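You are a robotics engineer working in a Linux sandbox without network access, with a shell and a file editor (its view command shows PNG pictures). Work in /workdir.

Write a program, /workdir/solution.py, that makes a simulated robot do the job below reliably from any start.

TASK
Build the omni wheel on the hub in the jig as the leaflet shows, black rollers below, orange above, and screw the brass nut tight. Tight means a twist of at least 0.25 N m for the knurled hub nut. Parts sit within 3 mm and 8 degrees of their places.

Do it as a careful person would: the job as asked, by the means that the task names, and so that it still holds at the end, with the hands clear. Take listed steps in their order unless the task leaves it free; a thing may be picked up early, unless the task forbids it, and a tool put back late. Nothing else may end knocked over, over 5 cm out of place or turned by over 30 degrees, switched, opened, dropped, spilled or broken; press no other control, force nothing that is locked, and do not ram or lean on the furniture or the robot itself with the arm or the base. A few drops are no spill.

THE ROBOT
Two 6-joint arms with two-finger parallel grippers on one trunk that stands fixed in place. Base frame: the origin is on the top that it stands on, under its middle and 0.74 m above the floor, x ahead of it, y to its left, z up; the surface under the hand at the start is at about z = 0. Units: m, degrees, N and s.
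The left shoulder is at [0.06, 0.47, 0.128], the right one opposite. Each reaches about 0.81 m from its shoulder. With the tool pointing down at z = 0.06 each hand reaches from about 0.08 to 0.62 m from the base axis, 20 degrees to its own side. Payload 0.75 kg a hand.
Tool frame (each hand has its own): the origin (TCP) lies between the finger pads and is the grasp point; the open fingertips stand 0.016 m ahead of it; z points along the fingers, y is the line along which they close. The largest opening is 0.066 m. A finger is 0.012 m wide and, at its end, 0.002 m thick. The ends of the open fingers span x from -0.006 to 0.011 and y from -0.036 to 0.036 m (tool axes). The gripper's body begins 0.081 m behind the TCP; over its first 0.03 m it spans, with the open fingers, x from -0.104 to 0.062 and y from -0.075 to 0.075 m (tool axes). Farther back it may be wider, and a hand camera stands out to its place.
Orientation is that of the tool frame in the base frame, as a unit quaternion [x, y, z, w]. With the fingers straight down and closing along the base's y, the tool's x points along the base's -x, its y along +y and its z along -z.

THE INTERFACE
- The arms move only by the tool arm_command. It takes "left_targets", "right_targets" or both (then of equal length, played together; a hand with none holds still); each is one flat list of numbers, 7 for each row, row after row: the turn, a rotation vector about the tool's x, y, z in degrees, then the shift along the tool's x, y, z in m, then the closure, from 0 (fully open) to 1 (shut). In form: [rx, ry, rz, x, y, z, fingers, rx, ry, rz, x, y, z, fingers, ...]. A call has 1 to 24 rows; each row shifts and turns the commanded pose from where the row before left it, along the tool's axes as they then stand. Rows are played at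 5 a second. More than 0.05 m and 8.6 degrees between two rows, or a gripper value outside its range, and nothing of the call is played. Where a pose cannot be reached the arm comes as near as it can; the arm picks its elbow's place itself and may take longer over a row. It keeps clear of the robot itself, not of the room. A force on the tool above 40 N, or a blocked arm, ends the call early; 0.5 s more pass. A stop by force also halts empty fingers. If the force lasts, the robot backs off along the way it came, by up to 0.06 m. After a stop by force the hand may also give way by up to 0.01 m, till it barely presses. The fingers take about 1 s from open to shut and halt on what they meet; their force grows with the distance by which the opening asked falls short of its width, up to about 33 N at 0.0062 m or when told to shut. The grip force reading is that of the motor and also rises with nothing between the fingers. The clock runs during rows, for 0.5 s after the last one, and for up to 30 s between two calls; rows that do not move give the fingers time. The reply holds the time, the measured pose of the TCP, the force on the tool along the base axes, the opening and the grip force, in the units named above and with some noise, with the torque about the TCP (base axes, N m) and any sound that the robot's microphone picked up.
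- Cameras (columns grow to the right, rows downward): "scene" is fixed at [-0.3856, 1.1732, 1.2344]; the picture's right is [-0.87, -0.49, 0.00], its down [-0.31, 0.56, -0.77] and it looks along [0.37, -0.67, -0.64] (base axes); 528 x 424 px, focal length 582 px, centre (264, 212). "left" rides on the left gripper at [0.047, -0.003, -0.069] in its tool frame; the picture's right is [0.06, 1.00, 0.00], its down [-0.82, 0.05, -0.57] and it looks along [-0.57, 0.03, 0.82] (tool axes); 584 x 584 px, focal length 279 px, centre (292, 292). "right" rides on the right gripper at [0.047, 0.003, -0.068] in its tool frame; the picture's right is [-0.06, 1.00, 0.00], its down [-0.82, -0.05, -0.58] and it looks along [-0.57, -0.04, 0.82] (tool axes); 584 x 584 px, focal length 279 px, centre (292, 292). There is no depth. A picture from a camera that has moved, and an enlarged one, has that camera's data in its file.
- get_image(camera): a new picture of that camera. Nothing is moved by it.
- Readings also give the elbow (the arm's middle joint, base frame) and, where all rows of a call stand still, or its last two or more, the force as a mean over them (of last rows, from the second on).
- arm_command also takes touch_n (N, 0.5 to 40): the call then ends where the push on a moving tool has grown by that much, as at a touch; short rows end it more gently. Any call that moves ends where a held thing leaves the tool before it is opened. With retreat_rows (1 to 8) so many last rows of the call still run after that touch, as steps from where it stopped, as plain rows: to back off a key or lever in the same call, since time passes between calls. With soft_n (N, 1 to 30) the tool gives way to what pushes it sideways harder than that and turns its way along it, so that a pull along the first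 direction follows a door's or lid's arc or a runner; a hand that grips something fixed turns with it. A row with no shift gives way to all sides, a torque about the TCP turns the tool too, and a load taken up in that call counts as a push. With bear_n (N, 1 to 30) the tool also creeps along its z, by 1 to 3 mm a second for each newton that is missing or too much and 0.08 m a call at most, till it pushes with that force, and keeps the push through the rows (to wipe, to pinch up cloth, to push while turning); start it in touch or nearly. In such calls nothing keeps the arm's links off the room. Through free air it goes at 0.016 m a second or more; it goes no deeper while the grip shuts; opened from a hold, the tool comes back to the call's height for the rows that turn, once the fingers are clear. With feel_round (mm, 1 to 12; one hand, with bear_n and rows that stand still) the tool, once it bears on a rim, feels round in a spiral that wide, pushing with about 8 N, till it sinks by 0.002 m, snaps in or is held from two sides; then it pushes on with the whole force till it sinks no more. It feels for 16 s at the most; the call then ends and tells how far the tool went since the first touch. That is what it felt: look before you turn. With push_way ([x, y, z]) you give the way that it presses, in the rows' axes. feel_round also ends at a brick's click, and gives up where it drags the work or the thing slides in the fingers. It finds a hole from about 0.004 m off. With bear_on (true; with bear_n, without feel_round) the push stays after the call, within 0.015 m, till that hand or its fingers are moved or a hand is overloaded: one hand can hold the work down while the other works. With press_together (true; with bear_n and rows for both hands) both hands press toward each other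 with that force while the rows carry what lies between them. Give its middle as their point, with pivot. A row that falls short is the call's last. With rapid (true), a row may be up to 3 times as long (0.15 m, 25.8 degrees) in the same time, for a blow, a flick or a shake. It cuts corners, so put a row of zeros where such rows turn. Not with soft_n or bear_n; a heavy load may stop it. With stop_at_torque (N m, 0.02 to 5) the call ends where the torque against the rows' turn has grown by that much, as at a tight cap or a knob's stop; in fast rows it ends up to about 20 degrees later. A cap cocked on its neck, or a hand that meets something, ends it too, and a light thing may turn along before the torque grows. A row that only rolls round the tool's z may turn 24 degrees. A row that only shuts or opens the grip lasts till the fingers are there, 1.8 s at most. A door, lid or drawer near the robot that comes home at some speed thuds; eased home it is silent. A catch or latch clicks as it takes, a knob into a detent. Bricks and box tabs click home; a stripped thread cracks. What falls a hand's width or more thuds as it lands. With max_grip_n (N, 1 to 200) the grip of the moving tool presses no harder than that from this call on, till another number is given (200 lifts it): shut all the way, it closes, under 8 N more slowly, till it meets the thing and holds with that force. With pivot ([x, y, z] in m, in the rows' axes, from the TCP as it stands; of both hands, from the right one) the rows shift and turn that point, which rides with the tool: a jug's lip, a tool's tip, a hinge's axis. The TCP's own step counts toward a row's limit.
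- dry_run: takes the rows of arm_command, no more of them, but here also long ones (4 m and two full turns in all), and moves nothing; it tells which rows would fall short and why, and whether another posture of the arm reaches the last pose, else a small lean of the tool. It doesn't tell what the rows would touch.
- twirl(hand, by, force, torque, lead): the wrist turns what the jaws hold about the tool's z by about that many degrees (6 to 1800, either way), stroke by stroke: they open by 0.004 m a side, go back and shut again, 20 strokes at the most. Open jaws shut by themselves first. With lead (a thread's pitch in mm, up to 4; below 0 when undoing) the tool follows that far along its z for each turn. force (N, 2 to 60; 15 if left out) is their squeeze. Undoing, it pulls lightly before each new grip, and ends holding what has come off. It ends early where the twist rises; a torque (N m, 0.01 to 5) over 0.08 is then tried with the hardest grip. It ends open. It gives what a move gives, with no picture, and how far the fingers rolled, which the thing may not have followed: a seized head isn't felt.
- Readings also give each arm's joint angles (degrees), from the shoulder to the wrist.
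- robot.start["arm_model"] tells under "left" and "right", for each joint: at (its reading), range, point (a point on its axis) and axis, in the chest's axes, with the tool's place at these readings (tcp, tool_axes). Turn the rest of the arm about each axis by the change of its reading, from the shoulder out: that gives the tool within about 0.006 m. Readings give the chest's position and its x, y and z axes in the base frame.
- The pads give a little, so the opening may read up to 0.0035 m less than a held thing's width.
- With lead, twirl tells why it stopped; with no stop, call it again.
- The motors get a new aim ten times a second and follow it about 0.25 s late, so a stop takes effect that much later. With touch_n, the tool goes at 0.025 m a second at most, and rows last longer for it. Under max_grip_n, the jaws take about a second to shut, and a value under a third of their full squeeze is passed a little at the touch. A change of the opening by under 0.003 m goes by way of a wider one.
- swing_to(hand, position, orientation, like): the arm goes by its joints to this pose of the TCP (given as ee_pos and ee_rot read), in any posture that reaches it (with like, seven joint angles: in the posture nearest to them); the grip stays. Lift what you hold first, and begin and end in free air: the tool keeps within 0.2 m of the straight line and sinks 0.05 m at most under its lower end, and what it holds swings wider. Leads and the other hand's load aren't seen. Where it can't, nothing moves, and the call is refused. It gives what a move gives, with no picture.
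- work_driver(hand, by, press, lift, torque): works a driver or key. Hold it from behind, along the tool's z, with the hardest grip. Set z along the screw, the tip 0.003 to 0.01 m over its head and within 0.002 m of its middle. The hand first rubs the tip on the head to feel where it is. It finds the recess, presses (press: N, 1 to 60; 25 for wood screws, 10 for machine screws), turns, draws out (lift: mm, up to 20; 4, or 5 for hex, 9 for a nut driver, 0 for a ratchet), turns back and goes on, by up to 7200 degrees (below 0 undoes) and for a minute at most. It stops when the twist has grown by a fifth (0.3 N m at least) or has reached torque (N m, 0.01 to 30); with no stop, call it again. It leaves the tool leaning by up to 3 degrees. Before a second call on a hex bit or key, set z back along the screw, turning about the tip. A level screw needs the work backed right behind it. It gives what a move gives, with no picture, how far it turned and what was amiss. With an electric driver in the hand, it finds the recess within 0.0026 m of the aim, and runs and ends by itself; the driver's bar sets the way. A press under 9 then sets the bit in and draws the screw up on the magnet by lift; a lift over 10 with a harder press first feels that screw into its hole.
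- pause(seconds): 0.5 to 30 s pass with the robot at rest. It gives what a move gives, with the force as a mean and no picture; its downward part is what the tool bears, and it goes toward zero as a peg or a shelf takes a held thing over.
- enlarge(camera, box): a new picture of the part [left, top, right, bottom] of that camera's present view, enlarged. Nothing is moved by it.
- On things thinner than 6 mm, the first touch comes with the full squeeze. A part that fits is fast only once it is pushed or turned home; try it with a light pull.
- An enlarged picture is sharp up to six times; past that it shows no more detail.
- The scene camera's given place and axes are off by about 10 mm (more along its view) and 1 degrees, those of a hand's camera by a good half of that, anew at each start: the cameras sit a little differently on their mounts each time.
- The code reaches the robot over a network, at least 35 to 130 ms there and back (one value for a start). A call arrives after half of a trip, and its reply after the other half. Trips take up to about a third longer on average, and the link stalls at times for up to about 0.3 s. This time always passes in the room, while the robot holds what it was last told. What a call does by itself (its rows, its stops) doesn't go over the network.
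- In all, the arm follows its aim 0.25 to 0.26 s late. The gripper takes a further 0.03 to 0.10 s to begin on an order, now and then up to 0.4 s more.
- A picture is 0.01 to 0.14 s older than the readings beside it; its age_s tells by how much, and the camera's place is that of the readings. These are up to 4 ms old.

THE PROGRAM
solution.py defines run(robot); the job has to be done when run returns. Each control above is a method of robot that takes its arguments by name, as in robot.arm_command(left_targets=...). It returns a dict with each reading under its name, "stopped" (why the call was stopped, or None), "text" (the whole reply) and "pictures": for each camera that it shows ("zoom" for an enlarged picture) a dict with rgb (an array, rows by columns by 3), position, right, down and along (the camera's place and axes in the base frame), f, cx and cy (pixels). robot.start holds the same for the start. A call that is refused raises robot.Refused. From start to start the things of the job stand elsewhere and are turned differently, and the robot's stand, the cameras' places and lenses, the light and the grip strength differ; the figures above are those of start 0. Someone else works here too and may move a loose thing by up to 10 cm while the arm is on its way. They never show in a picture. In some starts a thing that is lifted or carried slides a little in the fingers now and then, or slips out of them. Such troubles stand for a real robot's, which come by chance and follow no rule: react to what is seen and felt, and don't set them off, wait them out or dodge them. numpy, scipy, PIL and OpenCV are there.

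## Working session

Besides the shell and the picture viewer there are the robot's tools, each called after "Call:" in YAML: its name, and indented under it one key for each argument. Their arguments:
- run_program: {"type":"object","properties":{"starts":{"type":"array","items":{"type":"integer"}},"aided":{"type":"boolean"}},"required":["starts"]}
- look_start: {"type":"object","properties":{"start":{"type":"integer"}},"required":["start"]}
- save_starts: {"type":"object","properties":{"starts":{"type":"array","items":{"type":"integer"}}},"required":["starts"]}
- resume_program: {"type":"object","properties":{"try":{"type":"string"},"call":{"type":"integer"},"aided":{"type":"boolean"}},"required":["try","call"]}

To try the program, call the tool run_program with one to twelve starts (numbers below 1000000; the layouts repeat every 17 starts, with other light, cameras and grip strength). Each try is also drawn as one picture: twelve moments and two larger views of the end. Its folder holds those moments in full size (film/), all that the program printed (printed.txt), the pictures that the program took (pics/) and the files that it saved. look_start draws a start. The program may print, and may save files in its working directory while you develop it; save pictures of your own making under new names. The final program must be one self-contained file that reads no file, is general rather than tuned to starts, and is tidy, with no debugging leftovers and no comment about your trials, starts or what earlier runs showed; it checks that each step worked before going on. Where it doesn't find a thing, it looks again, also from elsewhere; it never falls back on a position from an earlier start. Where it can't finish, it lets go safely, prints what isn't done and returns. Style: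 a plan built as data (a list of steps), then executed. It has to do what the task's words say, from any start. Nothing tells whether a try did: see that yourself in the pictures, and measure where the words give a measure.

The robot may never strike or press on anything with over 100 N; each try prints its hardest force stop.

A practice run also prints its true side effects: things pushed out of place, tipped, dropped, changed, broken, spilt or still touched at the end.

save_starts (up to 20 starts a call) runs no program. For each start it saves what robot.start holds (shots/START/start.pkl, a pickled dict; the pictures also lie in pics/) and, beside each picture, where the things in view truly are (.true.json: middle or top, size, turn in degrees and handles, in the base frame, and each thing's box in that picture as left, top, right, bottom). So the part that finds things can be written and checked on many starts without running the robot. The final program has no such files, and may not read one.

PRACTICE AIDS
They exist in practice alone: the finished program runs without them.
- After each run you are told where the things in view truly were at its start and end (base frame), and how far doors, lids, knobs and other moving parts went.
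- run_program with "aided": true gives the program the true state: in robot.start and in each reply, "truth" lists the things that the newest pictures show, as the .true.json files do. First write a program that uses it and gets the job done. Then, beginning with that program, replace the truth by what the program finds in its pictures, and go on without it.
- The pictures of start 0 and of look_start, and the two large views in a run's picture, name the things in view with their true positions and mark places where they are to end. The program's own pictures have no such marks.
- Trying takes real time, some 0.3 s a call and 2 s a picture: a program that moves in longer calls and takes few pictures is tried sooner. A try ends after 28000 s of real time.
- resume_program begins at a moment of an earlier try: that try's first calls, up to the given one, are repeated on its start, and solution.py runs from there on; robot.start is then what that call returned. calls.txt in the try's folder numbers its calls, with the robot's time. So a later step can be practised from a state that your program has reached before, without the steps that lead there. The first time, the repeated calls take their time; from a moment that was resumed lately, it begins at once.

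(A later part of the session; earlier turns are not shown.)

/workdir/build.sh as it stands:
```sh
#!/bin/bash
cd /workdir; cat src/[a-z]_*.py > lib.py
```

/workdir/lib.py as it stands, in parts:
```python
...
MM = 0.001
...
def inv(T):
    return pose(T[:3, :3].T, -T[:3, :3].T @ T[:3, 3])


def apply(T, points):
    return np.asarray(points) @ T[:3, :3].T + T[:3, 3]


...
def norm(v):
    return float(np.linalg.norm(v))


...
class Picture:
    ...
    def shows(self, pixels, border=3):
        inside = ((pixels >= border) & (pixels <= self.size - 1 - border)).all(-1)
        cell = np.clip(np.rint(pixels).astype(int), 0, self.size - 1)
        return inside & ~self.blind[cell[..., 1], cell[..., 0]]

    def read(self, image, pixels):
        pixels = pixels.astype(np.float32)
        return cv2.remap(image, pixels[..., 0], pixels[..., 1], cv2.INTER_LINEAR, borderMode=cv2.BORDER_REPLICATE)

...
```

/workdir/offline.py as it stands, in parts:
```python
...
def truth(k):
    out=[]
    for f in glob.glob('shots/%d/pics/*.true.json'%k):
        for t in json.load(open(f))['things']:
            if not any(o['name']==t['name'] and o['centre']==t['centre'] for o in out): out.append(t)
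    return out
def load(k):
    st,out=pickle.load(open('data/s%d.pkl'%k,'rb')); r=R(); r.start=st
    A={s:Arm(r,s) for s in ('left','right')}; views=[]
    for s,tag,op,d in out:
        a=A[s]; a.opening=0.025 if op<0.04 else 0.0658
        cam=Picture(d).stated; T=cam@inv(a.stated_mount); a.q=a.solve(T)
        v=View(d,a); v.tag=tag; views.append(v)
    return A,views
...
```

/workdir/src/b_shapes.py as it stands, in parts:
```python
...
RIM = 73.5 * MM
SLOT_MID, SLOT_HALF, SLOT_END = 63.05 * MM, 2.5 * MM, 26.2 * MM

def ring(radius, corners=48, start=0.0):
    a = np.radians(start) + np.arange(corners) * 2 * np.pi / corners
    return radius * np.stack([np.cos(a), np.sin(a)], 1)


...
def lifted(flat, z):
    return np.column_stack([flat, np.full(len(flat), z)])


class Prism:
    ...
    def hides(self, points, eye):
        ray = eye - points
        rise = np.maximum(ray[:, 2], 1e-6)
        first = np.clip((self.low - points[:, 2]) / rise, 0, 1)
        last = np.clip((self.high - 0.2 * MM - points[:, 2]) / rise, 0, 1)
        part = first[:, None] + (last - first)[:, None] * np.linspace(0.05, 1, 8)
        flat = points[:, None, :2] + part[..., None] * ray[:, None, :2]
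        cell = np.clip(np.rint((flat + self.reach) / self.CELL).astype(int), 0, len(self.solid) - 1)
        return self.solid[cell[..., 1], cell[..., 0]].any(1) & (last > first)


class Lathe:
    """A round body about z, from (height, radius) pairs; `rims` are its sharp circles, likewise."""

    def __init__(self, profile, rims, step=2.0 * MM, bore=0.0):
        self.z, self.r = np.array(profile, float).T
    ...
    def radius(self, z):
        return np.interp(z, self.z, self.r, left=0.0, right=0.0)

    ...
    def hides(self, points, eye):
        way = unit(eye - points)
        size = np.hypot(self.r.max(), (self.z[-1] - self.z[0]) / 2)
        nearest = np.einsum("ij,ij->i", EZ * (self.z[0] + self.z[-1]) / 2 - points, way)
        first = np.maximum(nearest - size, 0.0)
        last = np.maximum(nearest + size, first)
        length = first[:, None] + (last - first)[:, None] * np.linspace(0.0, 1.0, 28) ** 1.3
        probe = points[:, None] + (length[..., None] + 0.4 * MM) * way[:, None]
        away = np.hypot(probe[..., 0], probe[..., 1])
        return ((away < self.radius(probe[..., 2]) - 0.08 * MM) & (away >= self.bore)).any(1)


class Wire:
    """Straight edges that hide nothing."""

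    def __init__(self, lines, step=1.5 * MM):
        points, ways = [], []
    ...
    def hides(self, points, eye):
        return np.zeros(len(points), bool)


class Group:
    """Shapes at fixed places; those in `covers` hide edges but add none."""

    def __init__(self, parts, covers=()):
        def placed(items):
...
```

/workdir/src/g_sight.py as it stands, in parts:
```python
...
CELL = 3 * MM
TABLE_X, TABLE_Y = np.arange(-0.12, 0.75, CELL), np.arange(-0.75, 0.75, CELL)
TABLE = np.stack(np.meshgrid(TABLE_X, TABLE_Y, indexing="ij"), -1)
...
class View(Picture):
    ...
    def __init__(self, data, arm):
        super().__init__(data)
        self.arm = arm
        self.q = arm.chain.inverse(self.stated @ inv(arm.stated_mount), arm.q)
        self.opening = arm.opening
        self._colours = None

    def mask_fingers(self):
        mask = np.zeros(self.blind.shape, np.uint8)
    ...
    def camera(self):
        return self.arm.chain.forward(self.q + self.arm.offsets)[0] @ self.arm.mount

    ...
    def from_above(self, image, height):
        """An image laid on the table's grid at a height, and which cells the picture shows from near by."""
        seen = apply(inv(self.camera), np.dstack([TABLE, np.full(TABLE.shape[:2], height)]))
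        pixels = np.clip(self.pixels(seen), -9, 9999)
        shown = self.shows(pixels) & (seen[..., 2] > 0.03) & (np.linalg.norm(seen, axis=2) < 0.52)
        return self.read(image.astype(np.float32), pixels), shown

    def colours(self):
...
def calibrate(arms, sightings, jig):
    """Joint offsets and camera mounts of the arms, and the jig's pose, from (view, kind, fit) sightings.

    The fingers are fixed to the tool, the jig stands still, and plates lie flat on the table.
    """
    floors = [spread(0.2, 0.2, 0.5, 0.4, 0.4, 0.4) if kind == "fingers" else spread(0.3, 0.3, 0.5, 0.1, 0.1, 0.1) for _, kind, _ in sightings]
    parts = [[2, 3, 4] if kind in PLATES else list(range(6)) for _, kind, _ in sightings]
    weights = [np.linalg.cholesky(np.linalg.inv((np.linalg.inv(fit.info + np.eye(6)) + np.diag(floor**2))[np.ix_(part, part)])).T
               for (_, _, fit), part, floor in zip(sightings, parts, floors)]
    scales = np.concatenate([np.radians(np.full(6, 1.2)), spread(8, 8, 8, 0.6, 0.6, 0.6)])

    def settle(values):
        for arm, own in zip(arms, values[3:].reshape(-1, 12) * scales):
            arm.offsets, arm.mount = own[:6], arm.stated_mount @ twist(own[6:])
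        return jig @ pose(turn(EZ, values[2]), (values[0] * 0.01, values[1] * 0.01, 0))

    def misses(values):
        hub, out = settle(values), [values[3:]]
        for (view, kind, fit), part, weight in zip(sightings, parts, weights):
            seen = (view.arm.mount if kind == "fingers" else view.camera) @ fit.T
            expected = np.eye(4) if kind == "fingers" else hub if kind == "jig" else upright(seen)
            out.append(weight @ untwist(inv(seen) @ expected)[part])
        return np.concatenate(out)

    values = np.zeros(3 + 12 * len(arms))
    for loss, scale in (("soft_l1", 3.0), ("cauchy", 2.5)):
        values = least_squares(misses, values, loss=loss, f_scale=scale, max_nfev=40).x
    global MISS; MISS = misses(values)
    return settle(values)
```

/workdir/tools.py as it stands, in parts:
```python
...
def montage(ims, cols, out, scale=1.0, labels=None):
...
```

View /workdir/tmp/m1.png

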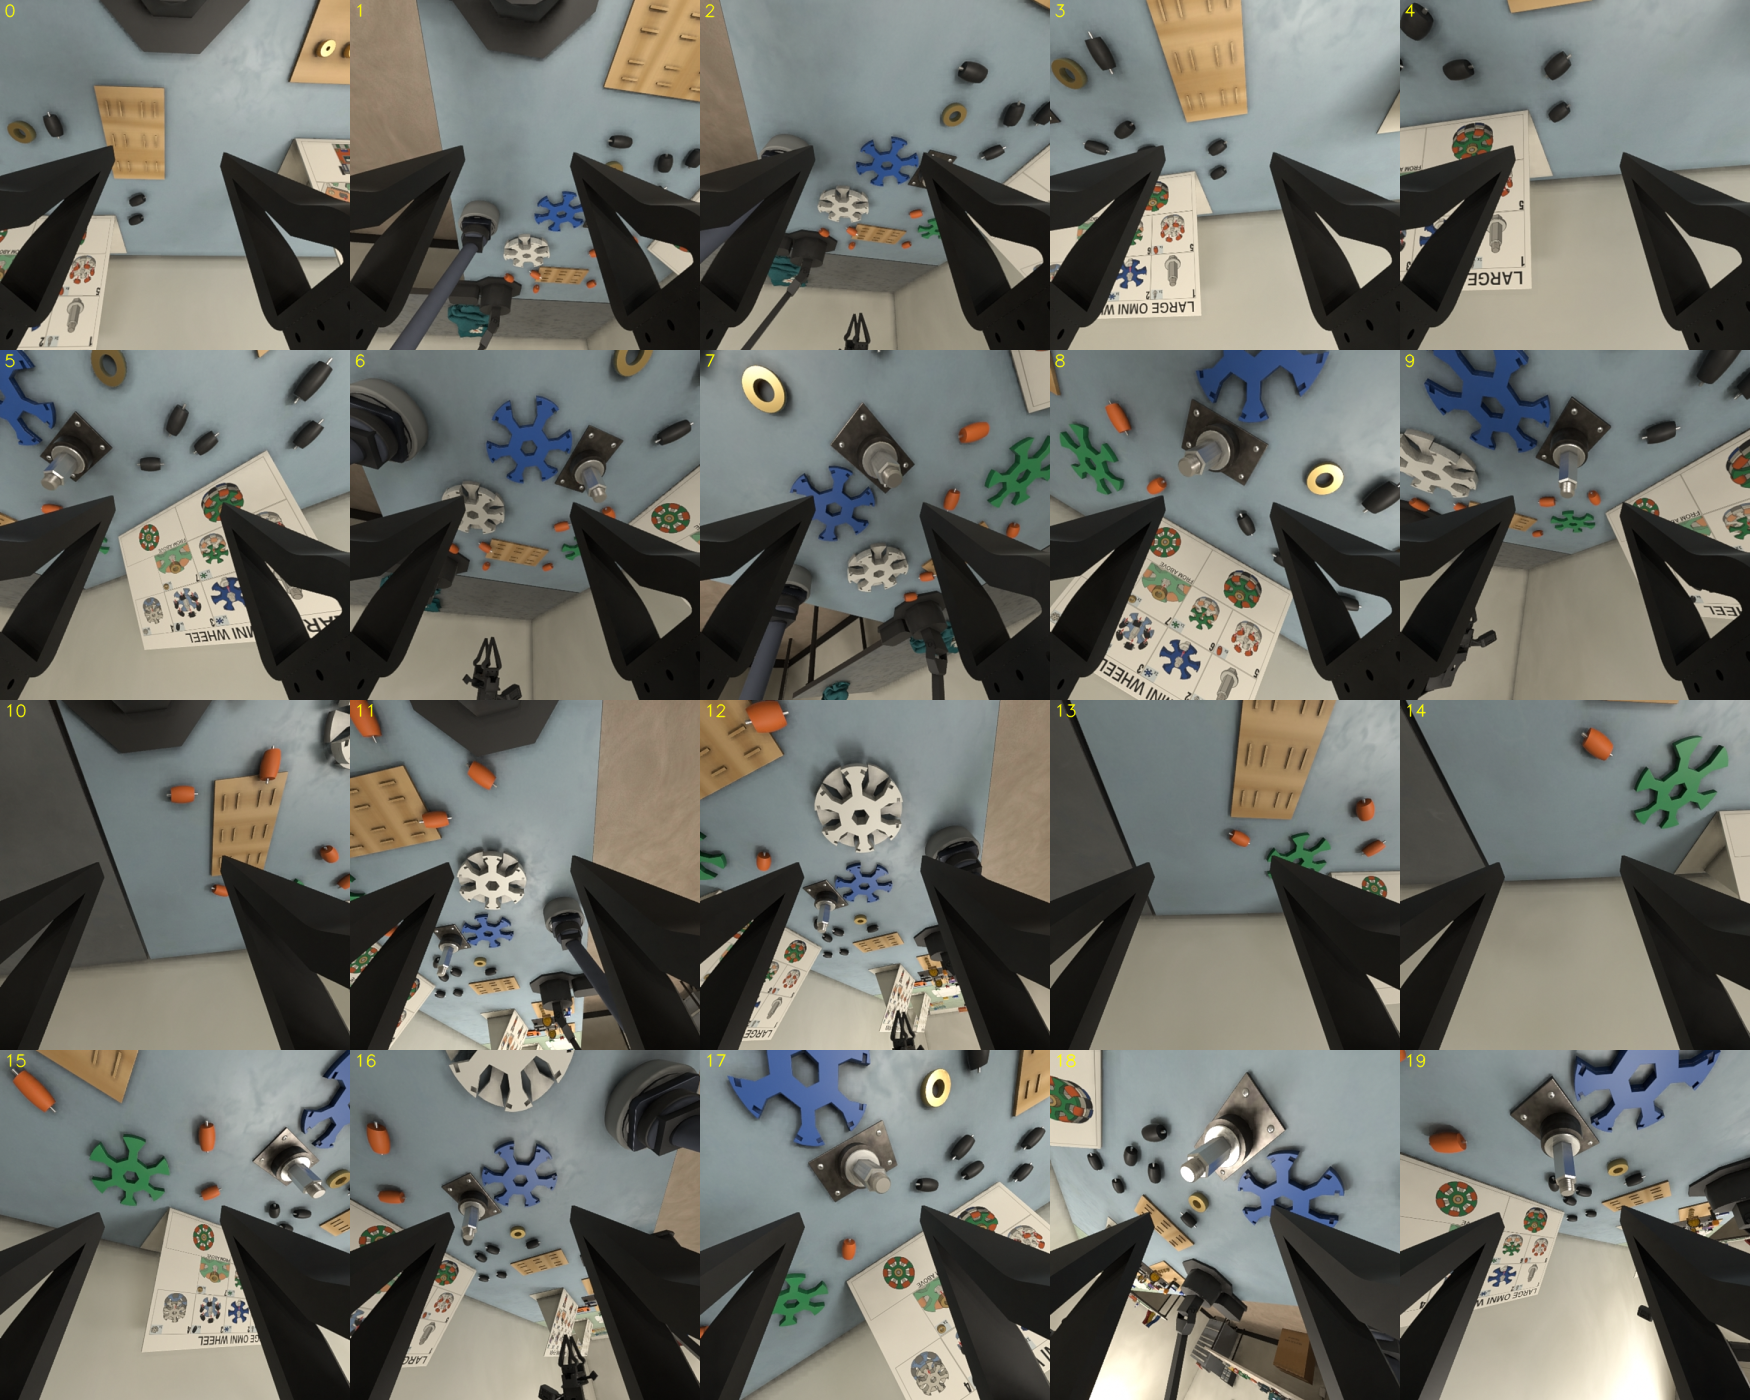

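```bash
cd /workdir && ls -t t*.py | head -4; cat t19.py t20.py | head -70; cat runs/015_start0/calls.txt | head -12; sed -n 1,12p runs/015_start0/printed.txt | cut -c1-200
```

```text
t20.py
t19.py
t18.py
t17.py
from offline import *
for k in (0,3,7):
    A,W,S,H=pickle.load(open('tmp/cal%d.pkl'%k,'rb'))
    best=[]
    for dx in np.arange(0.19,0.235,0.005):
      for sl in np.arange(56,84,2):
        u,w=np.meshgrid(np.arange(-0.05,0.32,0.002),np.arange(0.01,0.25,0.002))
        P=np.dstack([H[0,3]+dx+w*np.cos(np.radians(sl)),H[1,3]+u,w*np.sin(np.radians(sl))]); I=[]
        for v in W:
            s=apply(inv(v.camera),P); px=np.clip(v.pixels(s),-9,9999); ok=v.shows(px)&(s[...,2]>0.05)&(s[...,2]<0.45)
            if ok.mean()>0.25: I.append((v.read(v.tone[...,2],px),ok))
        c=[np.corrcoef(a[oa&ob],b[oa&ob])[0,1] for i,(a,oa) in enumerate(I) for b,ob in I[:i] if (oa&ob).mean()>0.15]
        best.append((np.mean(c),dx,sl))
    print(k,np.array(sorted(best)[-3:]).round(3).tolist())
from offline import *
for k in (0,5):
  A,_=load(k); D=pickle.load(open('runs/014_start%d/fr.pkl'%k,'rb'))
  for s,a in A.items():
    d=[x for x in D if x[0]==s and x[1]=='post']
    lag=np.degrees([x[2]-x[3] for x in d]); tau=[];lev=[]
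    for x in d:
        T,J=a.chain.jacobian(x[3]); tau.append(J.T@np.concatenate([x[4],x[5]])); lev.append(J[2])
    tau=np.array(tau); lev=np.array(lev)
    for j in range(6):
        sg=np.array([np.sign(d[i][2][j]-d[i^1][2][j]) for i in range(len(d))])
        X=np.column_stack([np.ones(len(d)),lev[:,j] if j else 0*sg]); line='%d %s j%d '%(k,s[0],j)
        for g in (1,-1):
            c,*_=np.linalg.lstsq(X[sg==g],lag[sg==g,j],rcond=None); line+=' %+d: %.2f %+.2f*lev (sd %.2f)'%(g,*c,np.std(lag[sg==g,j]-X[sg==g]@c))
        X2=np.column_stack([X,tau[:,j]]); c,*_=np.linalg.lstsq(X2,lag[:,j],rcond=None)
        print(line,'| lev %.2f..%.2f  lag=%.2f%+.2f*lev%+.2f*tau sd %.2f'%(lev[:,j].min(),lev[:,j].max(),*c,np.std(lag[:,j]-X2@c)))
1 2.0 s swing_to
2 4.0 s swing_to
3 5.8 s swing_to
4 7.0 s arm_command
5 10.8 s arm_command
6 14.4 s arm_command
7 15.8 s arm_command
8 18.4 s swing_to
9 20.5 s arm_command
10 21.8 s arm_command
11 23.1 s arm_command
12 24.3 s arm_command
e [0.30419299 0.77552115 0.20011739 0.10913668 0.16102557 0.00396012]
big rows [-0.12630979  0.50498065  0.29980968 -0.08609168 -0.07168807 -0.07295796]
0 [0.8 0.6 0.5] [-0.3  0.3 -1.8] [-0.8  0.3 -1.7] [-1.1  0.1 -1.4] [0.9 0.3 0.4] [ 0.01 -0.25  0.17]
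1 [ 1.2 -0.1  2.2] [ 0.4 -0.2  0.5] [ 0.9 -0.2  0.5] [-0.7 -0.   0.2] [2.5 0.1 0.3] [-0.02 -0.2  -0.03]
2 [ 1.3 -0.8  0.5] [ 1.4 -0.8  1.3] [-0.7  0.2 -1.4] [1.  0.1 0.1] [0.3 0.4 0.9] [-0.05 -0.05 -0.14]
0 [0.3 0.2 0.7] [ 0.  -0.2  0.6] [-0.6  0.6  0.1] [ 0.8  0.5 -0.1] [ 0.2  0.4 -0.6] [ 0.06 -0.14  0.2 ]
1 [ 1.3 -0.6  0.9] [1.3 0.2 0.7] [ 1.1 -0.   0.6] [-0.9  0.3  0.6] [ 0.7  0.1 -0. ] [-0.03 -0.01  0.28]
2 [ 2.1 -0.2  0.2] [-0.2  0.5 -0.5] [ 0.2 -0.3 -0.4] [-0.9 -0.2 -0.4] [ 0.2 -0.2  1.8] [ 0.05 -0.29 -0.07]
0 [ 2.1 -0.2  1.3] [ 1.5 -0.3  0.3] [ 0.4 -0.4  0.4] [ 0.1 -0.2  0.1] [ 0.9 -0.4  1. ] [ 0.1  -0.18  0.05]
1 [-0.8 -0.3  0.4] [ 0.  -0.5  1.4] [0.  0.6 0.6] [0.1 0.6 0.9] [-0.3  0.2 -0.1] [ 0.03  0.14 -0.07]
2 [0.7 0.2 1. ] [0.2 0.7 0.7] [-0.1 -2.   0.5] [-0.9  1.1  0.9] [ 0.4  0.  -0. ] [-0.02  0.01  0.01]
0 [ 1.2  0.  -0.2] [ 1.1 -0.1 -1. ] [-0.1 -0.1 -0.6] [ 0.9  0.6 -1.4] [ 1.  -0.1  1. ] [ 0.02 -0.14 -0.07]
```

```bash
cd /workdir && python - <<'E'
import re
s=open('src/b_shapes.py').read()
s=s.replace('''        return self.solid[cell[..., 1], cell[..., 0]].any(1) & (last > first)
''','''        return self.solid[cell[..., 1], cell[..., 0]].any(1) & (last > first)

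    def skin(self):
        step = int(SKIN_STEP / self.CELL)
        face = np.argwhere(self.solid[::step, ::step])[:, ::-1] * step * self.CELL - self.reach
        return np.vstack([self.points, lifted(self.points[::2, :2], self.low), lifted(face, self.high)])
''')
s=s.replace('''        return ((away < self.radius(probe[..., 2]) - 0.08 * MM) & (away >= self.bore)).any(1)
''','''        return ((away < self.radius(probe[..., 2]) - 0.08 * MM) & (away >= self.bore)).any(1)

    def skin(self):
        heights = np.linspace(self.z[0], self.z[-1], int((self.z[-1] - self.z[0]) / SKIN_STEP) + 2)
        return np.vstack([lifted(ring(r, int(2 * np.pi * r / SKIN_STEP) + 3), z)
                          for z, r in zip(heights, self.radius(heights))])
''')
s=s.replace('''        return np.zeros(len(points), bool)


class Group''','''        return np.zeros(len(points), bool)

    def skin(self):
        return self.points


class Group''')
s=s.rstrip('\n')+'''

    def skin(self):
        return np.vstack([apply(T, shape.skin()) for shape, T in self.parts])
'''
s=s.replace("SLOT_MID, SLOT_HALF, SLOT_END =","SKIN_STEP = 5 * MM\nSLOT_MID, SLOT_HALF, SLOT_END =")
open('src/b_shapes.py','w').write(s)
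s=open('src/g_sight.py').read()
s=s.replace("    global MISS; MISS = misses(values)\n","")
s=s.replace('''        self._colours = None

    def mask''','''        self._colours, self._laid = None, {}

    def mask''')
s=s.replace('''        seen = apply(inv(self.camera), np.dstack([TABLE, np.full(TABLE.shape[:2], height)]))
        pixels = np.clip(self.pixels(seen), -9, 9999)
        shown = self.shows(pixels) & (seen[..., 2] > 0.03) & (np.linalg.norm(seen, axis=2) < 0.52)
        return self.read(image.astype(np.float32), pixels), shown
''','''        seen = apply(inv(self.camera), np.dstack([TABLE, np.full(TABLE.shape[:2], height)]))
        pixels = np.clip(self.pixels(seen), -9, 9999)
        shown = self.shows(pixels) & (seen[..., 2] > 0.03) & (np.linalg.norm(seen, axis=2) < 0.52)
        return self.read(image.astype(np.float32), pixels), shown
''').replace("self._colours, self._laid = None, {}","self._colours = None")
open('src/g_sight.py','w').write(s)
E
./build.sh; cat > t21.py <<'E'
from offline import *
ims=[]
for k in (0,2,7,13):
    A,W,S,H=pickle.load(open('tmp/cal%d.pkl'%k,'rb'))
    acc=0;n=0
    for v in W:
        im,sh=v.from_above(v.rgb,0.0); w=sh/np.linalg.norm(np.dstack([TABLE,0*TABLE[...,0]])-v.camera[:3,3],axis=2)**6
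        acc=acc+im*w[...,None]; n=n+w
    im=np.uint8(acc/(n[...,None]+1e-9)); im=np.ascontiguousarray(im[::-1,::-1])
    for c in [(0,0)]+[a.chain.points[0][:2] for a in A.values()]:
        p=(int((TABLE_Y[-1]-c[1])/CELL),int((TABLE_X[-1]-c[0])/CELL))
        for r in (0.05,0.1): cv2.circle(im,p,int(r/CELL),(255,0,0))
    ims.append(im)
montage(ims,2,'tmp/m1.png',1.8)
P=np.array([t['centre'] for k in range(17) for t in truth(k) if 'plate' in t['name'] or 'roller' in t['name'] or 'nut' in t['name']]); print(P.min(0),P.max(0))
print({t['name'] for k in range(17) for t in truth(k)}); print(A['left'].chain.points)
E
python t21.py
```

```text
[-0.   -0.56  0.01] [0.61 0.62 0.02]
{'wheel roller', 'hex hub', 'knurled hub nut', 'cover plate', 'slotted plate', 'middle plate'}
[[0.06 0.47 0.08]
 [0.06 0.47 0.13]
 [0.1  0.44 0.43]
 [0.26 0.31 0.45]
 [0.33 0.25 0.46]
 [0.33 0.25 0.35]]
```

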